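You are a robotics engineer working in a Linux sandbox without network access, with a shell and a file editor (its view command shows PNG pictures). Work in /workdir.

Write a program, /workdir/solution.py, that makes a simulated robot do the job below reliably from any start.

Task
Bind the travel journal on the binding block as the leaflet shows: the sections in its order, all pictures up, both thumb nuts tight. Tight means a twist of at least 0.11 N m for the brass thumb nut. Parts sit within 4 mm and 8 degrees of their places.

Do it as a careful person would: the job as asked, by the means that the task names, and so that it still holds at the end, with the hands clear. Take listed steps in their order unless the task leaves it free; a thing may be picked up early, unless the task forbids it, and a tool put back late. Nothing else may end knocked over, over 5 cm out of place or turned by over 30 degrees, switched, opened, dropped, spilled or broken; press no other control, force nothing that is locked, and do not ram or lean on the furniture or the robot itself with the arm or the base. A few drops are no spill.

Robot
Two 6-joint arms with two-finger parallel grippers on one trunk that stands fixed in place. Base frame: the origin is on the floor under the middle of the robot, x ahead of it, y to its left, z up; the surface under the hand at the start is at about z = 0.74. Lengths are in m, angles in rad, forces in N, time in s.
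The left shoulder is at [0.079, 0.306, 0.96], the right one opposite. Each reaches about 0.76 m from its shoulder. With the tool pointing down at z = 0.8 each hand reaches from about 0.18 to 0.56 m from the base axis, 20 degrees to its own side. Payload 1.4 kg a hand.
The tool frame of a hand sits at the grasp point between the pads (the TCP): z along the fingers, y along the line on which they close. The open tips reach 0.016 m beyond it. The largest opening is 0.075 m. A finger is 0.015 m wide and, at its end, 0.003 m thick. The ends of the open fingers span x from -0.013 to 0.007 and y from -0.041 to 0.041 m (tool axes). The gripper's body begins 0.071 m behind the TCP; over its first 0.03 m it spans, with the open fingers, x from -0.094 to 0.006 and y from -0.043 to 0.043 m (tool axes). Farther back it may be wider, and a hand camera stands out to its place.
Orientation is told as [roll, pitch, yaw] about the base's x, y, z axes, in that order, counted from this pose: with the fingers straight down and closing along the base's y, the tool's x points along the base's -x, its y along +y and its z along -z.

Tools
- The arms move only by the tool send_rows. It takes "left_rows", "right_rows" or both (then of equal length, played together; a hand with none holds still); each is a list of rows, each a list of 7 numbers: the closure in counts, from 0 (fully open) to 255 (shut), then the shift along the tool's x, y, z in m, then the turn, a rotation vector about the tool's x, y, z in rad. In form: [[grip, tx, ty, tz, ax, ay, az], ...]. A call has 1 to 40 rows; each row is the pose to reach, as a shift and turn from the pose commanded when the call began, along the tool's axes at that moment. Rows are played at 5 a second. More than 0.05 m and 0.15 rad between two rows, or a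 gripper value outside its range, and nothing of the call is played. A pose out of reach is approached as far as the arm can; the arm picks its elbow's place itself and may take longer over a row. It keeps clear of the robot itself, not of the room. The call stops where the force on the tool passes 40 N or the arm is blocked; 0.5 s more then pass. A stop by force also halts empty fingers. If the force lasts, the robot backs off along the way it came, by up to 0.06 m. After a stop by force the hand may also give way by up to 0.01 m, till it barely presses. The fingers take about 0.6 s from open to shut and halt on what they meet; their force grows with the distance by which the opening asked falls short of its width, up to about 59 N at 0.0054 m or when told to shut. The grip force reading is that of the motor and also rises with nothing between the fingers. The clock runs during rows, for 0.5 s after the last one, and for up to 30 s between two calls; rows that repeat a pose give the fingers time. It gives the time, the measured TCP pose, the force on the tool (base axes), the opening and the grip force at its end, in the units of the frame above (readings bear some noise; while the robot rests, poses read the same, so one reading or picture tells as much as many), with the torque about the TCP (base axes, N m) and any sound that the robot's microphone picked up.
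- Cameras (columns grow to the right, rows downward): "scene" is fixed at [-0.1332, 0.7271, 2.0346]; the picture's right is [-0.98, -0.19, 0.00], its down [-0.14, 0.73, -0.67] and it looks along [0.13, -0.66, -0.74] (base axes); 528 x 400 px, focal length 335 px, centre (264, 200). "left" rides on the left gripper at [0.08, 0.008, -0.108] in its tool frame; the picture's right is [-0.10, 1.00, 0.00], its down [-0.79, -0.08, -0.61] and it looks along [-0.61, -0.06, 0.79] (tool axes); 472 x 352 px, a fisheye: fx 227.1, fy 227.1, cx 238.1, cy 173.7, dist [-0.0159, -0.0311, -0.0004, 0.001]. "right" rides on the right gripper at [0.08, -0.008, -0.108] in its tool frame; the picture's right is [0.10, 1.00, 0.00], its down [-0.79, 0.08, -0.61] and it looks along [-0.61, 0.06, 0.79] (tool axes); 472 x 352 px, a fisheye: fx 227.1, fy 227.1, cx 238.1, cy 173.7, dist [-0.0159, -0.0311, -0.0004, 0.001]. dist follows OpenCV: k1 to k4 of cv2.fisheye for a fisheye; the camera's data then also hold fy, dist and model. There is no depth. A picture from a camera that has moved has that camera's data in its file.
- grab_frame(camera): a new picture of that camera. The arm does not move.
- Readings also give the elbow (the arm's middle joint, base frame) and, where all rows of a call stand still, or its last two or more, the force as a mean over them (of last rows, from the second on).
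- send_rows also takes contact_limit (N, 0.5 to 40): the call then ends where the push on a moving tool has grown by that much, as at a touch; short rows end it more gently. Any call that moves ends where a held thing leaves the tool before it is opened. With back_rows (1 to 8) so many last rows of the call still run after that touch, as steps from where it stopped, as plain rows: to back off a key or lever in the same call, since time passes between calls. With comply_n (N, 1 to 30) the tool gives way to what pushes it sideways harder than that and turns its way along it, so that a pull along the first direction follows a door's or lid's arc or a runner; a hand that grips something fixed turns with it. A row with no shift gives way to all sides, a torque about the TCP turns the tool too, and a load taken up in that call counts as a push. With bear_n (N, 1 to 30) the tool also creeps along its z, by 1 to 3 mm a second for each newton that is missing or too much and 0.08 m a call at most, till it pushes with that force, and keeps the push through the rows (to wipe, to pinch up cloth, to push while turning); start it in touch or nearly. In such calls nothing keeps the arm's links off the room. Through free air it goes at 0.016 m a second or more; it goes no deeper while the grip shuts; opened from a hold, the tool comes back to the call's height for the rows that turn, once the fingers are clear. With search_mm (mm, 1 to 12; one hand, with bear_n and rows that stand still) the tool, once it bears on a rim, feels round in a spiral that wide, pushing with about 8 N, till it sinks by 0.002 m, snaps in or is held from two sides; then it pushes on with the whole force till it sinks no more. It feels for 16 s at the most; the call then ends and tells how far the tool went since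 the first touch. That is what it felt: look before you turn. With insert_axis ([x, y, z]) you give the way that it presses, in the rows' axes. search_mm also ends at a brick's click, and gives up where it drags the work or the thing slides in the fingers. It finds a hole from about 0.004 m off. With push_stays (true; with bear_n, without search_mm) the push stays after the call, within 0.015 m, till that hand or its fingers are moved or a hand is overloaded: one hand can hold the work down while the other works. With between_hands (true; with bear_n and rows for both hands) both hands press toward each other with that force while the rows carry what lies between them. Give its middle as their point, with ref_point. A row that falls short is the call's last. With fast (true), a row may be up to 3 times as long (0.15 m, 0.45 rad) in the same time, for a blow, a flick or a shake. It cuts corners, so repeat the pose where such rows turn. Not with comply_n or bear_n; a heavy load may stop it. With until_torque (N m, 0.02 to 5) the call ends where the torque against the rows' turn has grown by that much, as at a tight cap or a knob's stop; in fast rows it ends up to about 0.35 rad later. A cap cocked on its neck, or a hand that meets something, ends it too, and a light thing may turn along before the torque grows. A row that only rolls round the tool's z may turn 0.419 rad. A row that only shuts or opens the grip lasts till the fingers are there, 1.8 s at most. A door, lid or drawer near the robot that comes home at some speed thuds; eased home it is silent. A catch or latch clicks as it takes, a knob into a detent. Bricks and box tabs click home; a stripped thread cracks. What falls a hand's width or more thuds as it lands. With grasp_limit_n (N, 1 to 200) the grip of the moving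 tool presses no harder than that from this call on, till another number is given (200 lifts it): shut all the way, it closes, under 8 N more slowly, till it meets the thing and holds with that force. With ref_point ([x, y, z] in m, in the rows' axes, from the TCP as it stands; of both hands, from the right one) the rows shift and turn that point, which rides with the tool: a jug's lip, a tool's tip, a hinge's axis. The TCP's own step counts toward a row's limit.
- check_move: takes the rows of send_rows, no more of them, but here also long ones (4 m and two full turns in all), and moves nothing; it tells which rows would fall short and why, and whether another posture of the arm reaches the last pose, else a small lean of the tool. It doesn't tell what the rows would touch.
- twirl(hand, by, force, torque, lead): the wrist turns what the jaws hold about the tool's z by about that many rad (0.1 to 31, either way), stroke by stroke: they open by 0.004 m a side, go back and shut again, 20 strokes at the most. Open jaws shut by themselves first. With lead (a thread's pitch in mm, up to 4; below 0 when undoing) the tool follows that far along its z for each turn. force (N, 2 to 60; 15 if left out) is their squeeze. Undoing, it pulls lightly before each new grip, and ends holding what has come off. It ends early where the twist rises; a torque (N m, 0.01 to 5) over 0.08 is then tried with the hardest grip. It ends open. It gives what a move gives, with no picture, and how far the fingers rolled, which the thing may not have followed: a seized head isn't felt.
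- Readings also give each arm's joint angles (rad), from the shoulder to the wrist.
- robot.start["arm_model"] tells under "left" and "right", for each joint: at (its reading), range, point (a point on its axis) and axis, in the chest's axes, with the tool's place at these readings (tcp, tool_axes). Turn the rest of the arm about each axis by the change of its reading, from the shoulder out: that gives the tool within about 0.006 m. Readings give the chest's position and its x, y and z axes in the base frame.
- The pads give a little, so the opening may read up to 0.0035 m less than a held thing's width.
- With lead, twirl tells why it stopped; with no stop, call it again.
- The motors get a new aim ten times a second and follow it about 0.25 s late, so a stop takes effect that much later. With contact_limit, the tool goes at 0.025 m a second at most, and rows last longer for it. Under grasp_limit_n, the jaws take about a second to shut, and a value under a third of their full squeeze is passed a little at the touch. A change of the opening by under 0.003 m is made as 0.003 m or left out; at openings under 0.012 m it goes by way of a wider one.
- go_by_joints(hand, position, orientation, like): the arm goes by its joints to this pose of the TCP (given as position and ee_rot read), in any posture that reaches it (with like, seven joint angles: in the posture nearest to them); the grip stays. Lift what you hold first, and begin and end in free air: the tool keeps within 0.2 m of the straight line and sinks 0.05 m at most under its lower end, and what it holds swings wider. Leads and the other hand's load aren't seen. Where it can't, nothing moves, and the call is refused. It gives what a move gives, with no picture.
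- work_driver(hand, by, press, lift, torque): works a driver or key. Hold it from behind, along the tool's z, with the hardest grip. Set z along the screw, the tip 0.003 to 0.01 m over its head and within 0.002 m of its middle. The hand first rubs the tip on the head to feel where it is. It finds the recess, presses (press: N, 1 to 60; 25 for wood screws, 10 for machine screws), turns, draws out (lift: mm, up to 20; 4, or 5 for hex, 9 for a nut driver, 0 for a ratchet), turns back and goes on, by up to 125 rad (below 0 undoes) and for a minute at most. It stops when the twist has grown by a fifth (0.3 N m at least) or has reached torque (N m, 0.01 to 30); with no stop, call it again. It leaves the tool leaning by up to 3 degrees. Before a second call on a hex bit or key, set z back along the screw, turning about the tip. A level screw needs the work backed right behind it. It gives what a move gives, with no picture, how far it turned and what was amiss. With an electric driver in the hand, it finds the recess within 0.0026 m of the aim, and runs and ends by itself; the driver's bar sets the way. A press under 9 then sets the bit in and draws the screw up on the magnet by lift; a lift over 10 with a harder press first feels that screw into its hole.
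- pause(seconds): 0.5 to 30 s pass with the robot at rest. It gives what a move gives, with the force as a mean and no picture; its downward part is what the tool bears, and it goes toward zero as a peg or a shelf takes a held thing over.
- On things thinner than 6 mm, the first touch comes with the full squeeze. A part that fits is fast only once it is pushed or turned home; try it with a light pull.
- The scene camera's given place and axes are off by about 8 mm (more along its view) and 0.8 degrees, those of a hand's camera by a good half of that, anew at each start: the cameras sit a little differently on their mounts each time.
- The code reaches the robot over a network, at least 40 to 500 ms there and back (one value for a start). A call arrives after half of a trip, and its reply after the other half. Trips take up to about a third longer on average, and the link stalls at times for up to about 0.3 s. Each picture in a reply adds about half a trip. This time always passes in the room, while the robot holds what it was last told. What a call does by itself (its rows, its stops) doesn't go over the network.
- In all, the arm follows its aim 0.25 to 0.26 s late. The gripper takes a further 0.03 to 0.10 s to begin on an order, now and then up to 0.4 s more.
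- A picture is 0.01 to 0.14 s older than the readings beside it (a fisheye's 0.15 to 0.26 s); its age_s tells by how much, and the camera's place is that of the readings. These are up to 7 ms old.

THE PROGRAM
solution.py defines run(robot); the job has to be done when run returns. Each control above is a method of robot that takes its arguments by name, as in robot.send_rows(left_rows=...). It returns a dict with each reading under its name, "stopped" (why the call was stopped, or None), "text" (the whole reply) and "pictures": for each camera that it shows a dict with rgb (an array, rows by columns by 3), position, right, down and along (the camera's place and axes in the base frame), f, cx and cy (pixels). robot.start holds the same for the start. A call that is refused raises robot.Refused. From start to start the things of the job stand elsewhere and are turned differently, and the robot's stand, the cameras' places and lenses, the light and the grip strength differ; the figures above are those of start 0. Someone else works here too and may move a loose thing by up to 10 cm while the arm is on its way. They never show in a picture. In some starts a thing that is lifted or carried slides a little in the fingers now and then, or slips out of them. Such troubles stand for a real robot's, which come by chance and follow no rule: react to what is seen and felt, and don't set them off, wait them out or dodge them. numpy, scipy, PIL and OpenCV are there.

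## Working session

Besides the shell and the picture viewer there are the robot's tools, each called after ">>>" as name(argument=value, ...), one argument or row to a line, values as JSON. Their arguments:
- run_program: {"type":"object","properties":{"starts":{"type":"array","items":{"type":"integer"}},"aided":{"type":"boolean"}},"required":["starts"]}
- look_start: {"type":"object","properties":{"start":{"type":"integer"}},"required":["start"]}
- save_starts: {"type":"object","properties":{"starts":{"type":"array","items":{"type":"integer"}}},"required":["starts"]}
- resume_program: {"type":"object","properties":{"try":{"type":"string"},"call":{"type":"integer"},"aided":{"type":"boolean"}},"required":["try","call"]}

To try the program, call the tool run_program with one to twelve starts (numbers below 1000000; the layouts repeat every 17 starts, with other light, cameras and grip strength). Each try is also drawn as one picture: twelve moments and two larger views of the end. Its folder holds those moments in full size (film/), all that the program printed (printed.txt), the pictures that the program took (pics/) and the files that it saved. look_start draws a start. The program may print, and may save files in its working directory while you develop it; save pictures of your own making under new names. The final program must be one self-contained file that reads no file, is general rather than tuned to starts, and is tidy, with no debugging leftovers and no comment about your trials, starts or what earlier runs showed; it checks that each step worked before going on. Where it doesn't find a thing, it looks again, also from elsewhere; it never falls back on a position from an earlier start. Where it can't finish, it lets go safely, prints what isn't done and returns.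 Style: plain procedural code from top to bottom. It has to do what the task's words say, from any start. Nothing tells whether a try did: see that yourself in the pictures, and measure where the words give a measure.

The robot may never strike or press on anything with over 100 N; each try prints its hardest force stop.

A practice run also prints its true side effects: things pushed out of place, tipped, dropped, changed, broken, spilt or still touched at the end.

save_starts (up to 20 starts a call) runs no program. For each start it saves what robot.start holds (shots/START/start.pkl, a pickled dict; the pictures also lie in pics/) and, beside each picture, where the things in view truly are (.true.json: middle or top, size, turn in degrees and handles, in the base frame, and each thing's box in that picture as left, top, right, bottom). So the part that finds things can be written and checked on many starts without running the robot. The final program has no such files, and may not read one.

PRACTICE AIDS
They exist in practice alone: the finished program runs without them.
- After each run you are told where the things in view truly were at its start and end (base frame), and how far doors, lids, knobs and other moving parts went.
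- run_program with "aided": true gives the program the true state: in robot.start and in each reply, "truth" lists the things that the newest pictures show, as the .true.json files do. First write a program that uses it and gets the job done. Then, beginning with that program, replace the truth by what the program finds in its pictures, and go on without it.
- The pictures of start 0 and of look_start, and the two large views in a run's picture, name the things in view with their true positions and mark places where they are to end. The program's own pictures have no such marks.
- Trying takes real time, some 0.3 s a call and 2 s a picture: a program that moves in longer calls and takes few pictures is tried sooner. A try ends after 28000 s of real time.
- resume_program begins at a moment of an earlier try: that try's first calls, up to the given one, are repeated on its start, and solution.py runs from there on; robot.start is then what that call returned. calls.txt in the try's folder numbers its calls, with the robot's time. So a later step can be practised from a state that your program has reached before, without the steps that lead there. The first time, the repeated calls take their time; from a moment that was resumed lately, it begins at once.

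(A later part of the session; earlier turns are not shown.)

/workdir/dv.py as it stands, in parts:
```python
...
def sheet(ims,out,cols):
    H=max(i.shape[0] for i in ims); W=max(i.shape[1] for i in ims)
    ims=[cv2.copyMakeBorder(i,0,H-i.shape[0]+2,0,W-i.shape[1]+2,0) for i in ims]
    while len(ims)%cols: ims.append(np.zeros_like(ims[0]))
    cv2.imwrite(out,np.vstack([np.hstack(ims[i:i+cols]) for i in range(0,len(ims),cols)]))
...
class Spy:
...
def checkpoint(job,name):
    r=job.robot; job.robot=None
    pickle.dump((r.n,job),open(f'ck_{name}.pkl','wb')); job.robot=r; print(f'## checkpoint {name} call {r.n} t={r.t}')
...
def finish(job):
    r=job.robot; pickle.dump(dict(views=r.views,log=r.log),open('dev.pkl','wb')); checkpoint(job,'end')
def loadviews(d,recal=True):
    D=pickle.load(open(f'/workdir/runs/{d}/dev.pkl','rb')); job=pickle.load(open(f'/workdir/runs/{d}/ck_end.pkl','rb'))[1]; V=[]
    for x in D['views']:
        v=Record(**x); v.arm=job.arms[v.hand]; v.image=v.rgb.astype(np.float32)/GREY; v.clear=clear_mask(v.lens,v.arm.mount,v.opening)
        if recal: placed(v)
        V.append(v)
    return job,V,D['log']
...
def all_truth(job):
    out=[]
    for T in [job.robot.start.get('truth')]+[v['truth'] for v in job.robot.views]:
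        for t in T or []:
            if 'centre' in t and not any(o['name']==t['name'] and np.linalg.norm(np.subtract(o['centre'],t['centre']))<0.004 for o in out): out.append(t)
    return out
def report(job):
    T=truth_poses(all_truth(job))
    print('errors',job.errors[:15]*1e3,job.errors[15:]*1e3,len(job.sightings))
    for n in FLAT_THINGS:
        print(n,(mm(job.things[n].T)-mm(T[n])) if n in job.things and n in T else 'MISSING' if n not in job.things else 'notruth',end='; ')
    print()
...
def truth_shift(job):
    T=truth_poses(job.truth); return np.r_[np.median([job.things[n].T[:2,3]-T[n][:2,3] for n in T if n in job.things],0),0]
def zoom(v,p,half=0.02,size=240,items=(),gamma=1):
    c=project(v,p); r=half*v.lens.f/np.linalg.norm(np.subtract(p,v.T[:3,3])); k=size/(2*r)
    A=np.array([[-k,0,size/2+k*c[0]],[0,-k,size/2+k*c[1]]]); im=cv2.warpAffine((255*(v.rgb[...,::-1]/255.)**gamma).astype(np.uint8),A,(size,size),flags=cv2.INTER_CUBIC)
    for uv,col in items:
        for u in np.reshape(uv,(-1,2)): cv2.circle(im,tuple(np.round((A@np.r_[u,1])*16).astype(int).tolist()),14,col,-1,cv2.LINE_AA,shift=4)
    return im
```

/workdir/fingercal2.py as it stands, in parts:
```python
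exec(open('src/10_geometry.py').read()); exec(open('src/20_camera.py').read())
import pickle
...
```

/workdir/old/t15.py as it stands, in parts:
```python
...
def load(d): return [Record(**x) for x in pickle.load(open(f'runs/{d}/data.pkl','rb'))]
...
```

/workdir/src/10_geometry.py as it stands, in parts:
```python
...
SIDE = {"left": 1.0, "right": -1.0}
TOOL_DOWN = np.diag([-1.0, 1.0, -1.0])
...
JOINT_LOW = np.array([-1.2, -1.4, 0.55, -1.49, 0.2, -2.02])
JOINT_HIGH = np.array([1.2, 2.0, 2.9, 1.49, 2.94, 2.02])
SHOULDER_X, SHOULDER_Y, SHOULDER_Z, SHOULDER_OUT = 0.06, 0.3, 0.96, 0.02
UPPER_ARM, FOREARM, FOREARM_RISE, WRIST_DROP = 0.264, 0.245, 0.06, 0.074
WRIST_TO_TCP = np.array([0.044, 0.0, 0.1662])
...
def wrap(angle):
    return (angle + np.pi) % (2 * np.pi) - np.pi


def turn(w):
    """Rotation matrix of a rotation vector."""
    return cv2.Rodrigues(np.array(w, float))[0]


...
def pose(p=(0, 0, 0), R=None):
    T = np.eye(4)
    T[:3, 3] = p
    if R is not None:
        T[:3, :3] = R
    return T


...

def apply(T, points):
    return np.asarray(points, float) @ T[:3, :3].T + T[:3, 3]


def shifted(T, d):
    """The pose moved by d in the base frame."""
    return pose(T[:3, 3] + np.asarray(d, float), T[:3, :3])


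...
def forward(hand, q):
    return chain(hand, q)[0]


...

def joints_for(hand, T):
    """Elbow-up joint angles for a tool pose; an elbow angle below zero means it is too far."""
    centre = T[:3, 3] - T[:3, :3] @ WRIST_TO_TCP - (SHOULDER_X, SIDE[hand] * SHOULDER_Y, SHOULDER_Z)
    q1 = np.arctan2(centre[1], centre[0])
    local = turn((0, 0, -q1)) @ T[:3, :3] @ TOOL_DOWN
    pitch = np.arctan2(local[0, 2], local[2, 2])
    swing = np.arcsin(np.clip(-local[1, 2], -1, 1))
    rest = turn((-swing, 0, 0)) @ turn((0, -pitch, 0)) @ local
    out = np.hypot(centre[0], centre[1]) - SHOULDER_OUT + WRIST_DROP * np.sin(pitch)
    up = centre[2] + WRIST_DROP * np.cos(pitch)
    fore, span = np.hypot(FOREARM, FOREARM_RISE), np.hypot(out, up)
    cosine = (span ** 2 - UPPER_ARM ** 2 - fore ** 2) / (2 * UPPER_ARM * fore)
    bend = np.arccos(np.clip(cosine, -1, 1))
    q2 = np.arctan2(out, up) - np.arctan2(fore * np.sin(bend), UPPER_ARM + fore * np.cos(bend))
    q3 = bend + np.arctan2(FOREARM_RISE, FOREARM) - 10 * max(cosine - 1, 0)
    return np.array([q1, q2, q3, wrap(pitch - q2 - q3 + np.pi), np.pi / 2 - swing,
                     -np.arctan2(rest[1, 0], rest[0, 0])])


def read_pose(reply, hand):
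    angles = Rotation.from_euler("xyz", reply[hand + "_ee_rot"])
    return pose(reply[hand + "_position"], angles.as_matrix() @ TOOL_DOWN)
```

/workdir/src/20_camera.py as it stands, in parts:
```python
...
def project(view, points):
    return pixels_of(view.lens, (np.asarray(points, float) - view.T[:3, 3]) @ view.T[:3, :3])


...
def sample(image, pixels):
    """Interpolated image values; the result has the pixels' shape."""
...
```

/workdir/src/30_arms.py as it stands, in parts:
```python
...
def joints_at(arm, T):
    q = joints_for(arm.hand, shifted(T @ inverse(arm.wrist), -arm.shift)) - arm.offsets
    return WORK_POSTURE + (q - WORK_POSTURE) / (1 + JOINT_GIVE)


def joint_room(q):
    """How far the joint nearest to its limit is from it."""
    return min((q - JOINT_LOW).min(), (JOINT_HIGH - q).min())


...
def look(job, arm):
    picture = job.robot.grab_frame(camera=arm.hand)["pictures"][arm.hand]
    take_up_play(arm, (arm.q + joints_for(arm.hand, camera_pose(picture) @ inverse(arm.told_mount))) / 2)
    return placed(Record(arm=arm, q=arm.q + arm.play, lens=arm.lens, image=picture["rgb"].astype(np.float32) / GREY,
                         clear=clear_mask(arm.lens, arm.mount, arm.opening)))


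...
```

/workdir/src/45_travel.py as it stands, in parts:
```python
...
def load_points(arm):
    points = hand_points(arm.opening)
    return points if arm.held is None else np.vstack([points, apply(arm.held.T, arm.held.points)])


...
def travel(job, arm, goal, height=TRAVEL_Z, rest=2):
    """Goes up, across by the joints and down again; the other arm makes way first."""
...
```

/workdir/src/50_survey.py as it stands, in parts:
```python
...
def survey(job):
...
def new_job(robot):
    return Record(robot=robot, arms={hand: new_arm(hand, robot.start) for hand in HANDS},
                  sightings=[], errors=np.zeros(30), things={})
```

```bash
cd /workdir
python3 - <<'E'
from dv import *
job,V,log=loadviews('018_start6',False)
print([ (k,v) for k,v in log[-2][3].items() if not k.startswith(('left','right','chest','text'))])
R=pickle.load(open('r009.pkl','rb')); print(type(R), R.keys() if hasattr(R,'keys') else len(R))
ims=[]
for s,(job,V) in R.items():
    S=[v for v in V if v.tag.startswith('survey')]
    sh=truth_shift(job)
    for t in job.truth:
        if any(k in t['name'] for k in('nut','washer','post bar')):
            p=np.array(t['centre'])+sh
            c=[(np.linalg.norm(p-v.T[:3,3]),i) for i,v in enumerate(S) if sample(v.clear,project(v,p+np.array([(0,0,0),(.01,0,0),(-.01,0,0),(0,.01,0),(0,-.01,0)]))).min()>0.9]
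            c.sort(); print(s,t['name'],t['centre'],[round(d,2) for d,i in c[:5]])
            for d,i in c[:2]: ims.append(zoom(S[i],p,0.045 if 'bar' in t['name'] else 0.025,145))
sheet(ims,'v/a.png',10)
E
```

```text
[('stopped', None), ('time', 1176.4)]
<class 'dict'> dict_keys([6, 1, 4, 11])
6 brass post bar [0.561, -0.361, 0.77] [np.float64(0.26), np.float64(0.32), np.float64(0.34), np.float64(0.5), np.float64(0.58)]
6 leather washer [0.385, -0.288, 0.758] [np.float64(0.27), np.float64(0.28), np.float64(0.36), np.float64(0.55), np.float64(0.74)]
6 leather washer [0.435, -0.288, 0.758] [np.float64(0.29), np.float64(0.29), np.float64(0.38), np.float64(0.39), np.float64(0.56)]
6 brass thumb nut [0.26, -0.354, 0.746] [np.float64(0.29), np.float64(0.36), np.float64(0.57)]
6 brass thumb nut [0.323, -0.002, 0.746] [np.float64(0.32), np.float64(0.32), np.float64(0.33), np.float64(0.34), np.float64(0.48)]
1 brass post bar [0.353, -0.402, 0.77] [np.float64(0.24), np.float64(0.31), np.float64(0.65)]
1 leather washer [0.394, -0.33, 0.758] [np.float64(0.26), np.float64(0.28), np.float64(0.34), np.float64(0.38), np.float64(0.59)]
1 leather washer [0.444, -0.33, 0.758] [np.float64(0.28), np.float64(0.29), np.float64(0.38), np.float64(0.41), np.float64(0.6)]
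1 brass thumb nut [0.516, -0.371, 0.748] [np.float64(0.24), np.float64(0.32), np.float64(0.36), np.float64(0.44), np.float64(0.48)]
1 brass thumb nut [0.429, -0.415, 0.746] [np.float64(0.29), np.float64(0.34), np.float64(0.37), np.float64(0.45), np.float64(0.68)]
4 brass post bar [0.719, -0.143, 0.746] [np.float64(0.35), np.float64(0.36), np.float64(0.44), np.float64(0.47), np.float64(0.52)]
4 brass thumb nut [0.284, -0.19, 0.746] [np.float64(0.29), np.float64(0.32), np.float64(0.34), np.float64(0.47), np.float64(0.63)]
4 brass thumb nut [0.257, 0.005, 0.746] [np.float64(0.3), np.float64(0.32), np.float64(0.33), np.float64(0.4), np.float64(0.42)]
4 leather washer [0.549, -0.214, 0.758] [np.float64(0.24), np.float64(0.24), np.float64(0.3), np.float64(0.37), np.float64(0.45)]
4 leather washer [0.598, -0.206, 0.758] [np.float64(0.26), np.float64(0.26), np.float64(0.33), np.float64(0.36), np.float64(0.4)]
11 brass post bar [0.554, -0.325, 0.778] [np.float64(0.24), np.float64(0.28), np.float64(0.47), np.float64(0.54), np.float64(0.62)]
11 leather washer [0.425, -0.316, 0.758] [np.float64(0.28), np.float64(0.28), np.float64(0.36), np.float64(0.39), np.float64(0.59)]
11 leather washer [0.475, -0.31, 0.758] [np.float64(0.3), np.float64(0.42), np.float64(0.59), np.float64(0.78)]
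11 brass thumb nut [0.285, -0.249, 0.746] [np.float64(0.31), np.float64(0.31), np.float64(0.31), np.float64(0.5), np.float64(0.53)]
11 brass thumb nut [0.685, -0.151, 0.746] [np.float64(0.33), np.float64(0.33), np.float64(0.41), np.float64(0.47), np.float64(0.49)]
```

View /workdir/v/a.png

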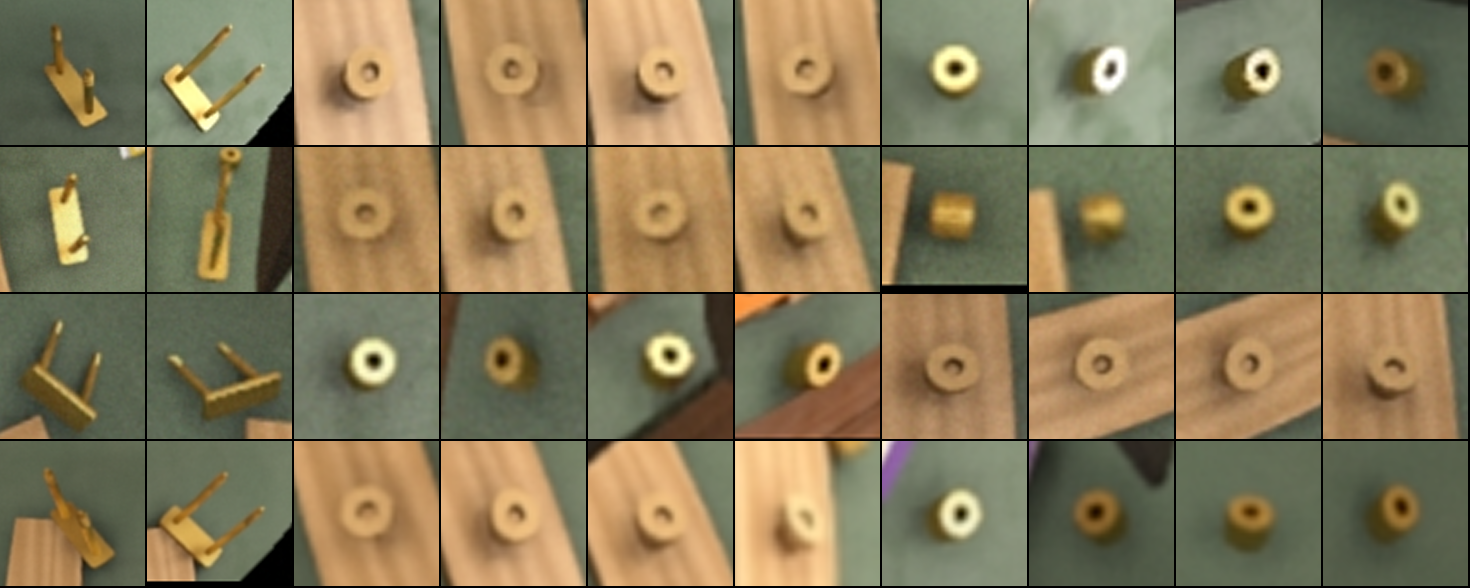

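```bash
cd /workdir; python3 - <<'E'
s=open('src/10_geometry.py').read()
a=s.index('def joints_for'); b=s.index('def read_pose')
s=s[:a]+'''def joints_for(hand, T):
    """Elbow-up joint angles for tool poses; an elbow angle below zero means too far."""
    centre = apply(T, -WRIST_TO_TCP) - (SHOULDER_X, SIDE[hand] * SHOULDER_Y, SHOULDER_Z)
    q1 = np.arctan2(centre[..., 1], centre[..., 0])
    c, s, R = np.cos(q1)[..., None], np.sin(q1)[..., None], T[..., :3, :3] @ TOOL_DOWN
    ahead, aside = c * R[..., 0, :] + s * R[..., 1, :], c * R[..., 1, :] - s * R[..., 0, :]
    pitch = np.arctan2(ahead[..., 2], R[..., 2, 2])
    out = np.hypot(centre[..., 0], centre[..., 1]) - SHOULDER_OUT + WRIST_DROP * np.sin(pitch)
    up = centre[..., 2] + WRIST_DROP * np.cos(pitch)
    fore = np.hypot(FOREARM, FOREARM_RISE)
    cosine = (out ** 2 + up ** 2 - UPPER_ARM ** 2 - fore ** 2) / (2 * UPPER_ARM * fore)
    bend = np.arccos(np.clip(cosine, -1, 1))
    q2 = np.arctan2(out, up) - np.arctan2(fore * np.sin(bend), UPPER_ARM + fore * np.cos(bend))
    q3 = bend + np.arctan2(FOREARM_RISE, FOREARM) - 10 * np.maximum(cosine - 1, 0)
    return np.stack([q1, q2, q3, wrap(pitch - q2 - q3 + np.pi), np.arccos(np.clip(-aside[..., 2], -1, 1)),
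                     -np.arctan2(aside[..., 0], aside[..., 1])], -1)


'''+s[b:]
s=s.replace('''def apply(T, points):
    return np.asarray(points, float) @ T[:3, :3].T + T[:3, 3]
''','''def apply(T, points):
    """Points moved by a pose, or by each of many poses."""
    points = np.asarray(points, float)
    shift = T[..., :3, 3] if points.ndim == 1 or T.ndim == 2 else T[..., None, :3, 3]
    return points @ np.swapaxes(T[..., :3, :3], -1, -2) + shift
''').replace('''    return pose(T[:3, 3] + np.asarray(d, float), T[:3, :3])
''','''    T = T.copy()
    T[..., :3, 3] += d
    return T
''')
open('src/10_geometry.py','w').write(s)
s=open('src/30_arms.py').read()
s=s.replace("return min((q - JOINT_LOW).min(), (JOINT_HIGH - q).min())","return np.minimum(q - JOINT_LOW, JOINT_HIGH - q).min(-1)")
open('src/30_arms.py','w').write(s)
s=open('src/45_travel.py').read()
s+='''

def hand_turn(yaw, tilt, roll=0.0):
    """A tool turned by yaw; tilt then lowers the camera's side and roll one finger."""
    return turn((0, 0, yaw)) @ turn((roll, 0, 0)) @ turn((0, -tilt, 0)) @ TOOL_DOWN


def bearing(arm, point):
    """The direction and level distance of a point from the arm's shoulder."""
    offset = point[:2] - (SHOULDER_X, SIDE[arm.hand] * SHOULDER_Y)
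    return np.arctan2(offset[1], offset[0]), np.linalg.norm(offset)


def viewpoint(arm, point, away, swing=0.0):
    """A pose with the point in front of the camera and at least this far beyond the fingers, and its cost."""
    options = [(pose(point - R @ (0.006, 0, gap), R), 1.2 * abs(tilt) + 0.5 * abs(yaw - swing) + 12 * (gap - away))
               for yaw in (0, -0.5, 0.5, -1.0, 1.0, -1.5, 1.5) for tilt in (-0.2, 0, 0.2, 0.4, 0.6)
               for R in [hand_turn(bearing(arm, point)[0] + yaw, tilt)] for gap in away + np.arange(0, 0.3, 0.025)]
    poses, costs = (np.array(column) for column in zip(*options))
    costs += 50 * np.maximum(0.08 - joint_room(joints_at(arm, poses)), 0)
    costs += 200 * np.maximum(point[2] + 0.6 * away - apply(poses, load_points(arm))[..., 2].min(1), 0)
    return poses[costs.argmin()], costs.min()
'''
open('src/45_travel.py','w').write(s)
E
python3 - <<'E'
from dv import *
rng=np.random.default_rng(0)
Q=rng.uniform(JOINT_LOW,JOINT_HIGH,(2000,6)); Q[:,1]=rng.uniform(0,1.2,2000);Q[:,2]=rng.uniform(.6,2,2000); Q[:,3]=rng.uniform(-.3,1.4,2000)
T=np.array([forward('right',q) for q in Q]); print(np.sort(np.abs(joints_for('right',T)-Q).max(1))[[-200,-50,-1]], joints_for('right',T[0])-Q[0])
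E
cat > solution.py <<'E'
import sys; sys.path.insert(0,'/workdir')
from dv import *
def run(robot):
    job=new_job(Spy(robot)); r=job.robot
    try:
        survey(job); checkpoint(job,'survey'); job.truth=all_truth(job); report(job)
        S=[t for t in job.truth if any(k in t['name'] for k in ('nut','washer','post bar','block','black'))]; S.sort(key=lambda t:t['centre'][1])
        for t in S:
            p=np.array(t['centre'])+np.random.uniform(-.008,.008,3)*(1,1,0); away=0.07 if 'bar' in t['name'] or 'block' in t['name'] else 0.055
            arm,(T,c)=min([(a,viewpoint(a,p,away)) for a in job.arms.values()],key=lambda o:o[1][1])
            r.tag='close '+t['name']; travel(job,arm,T); look(job,arm)
    except Exception: traceback.print_exc()
    finish(job)
E
```

```text
[0. 0. 0.] [ 0. -0.  0.  0.  0.  0.]
```

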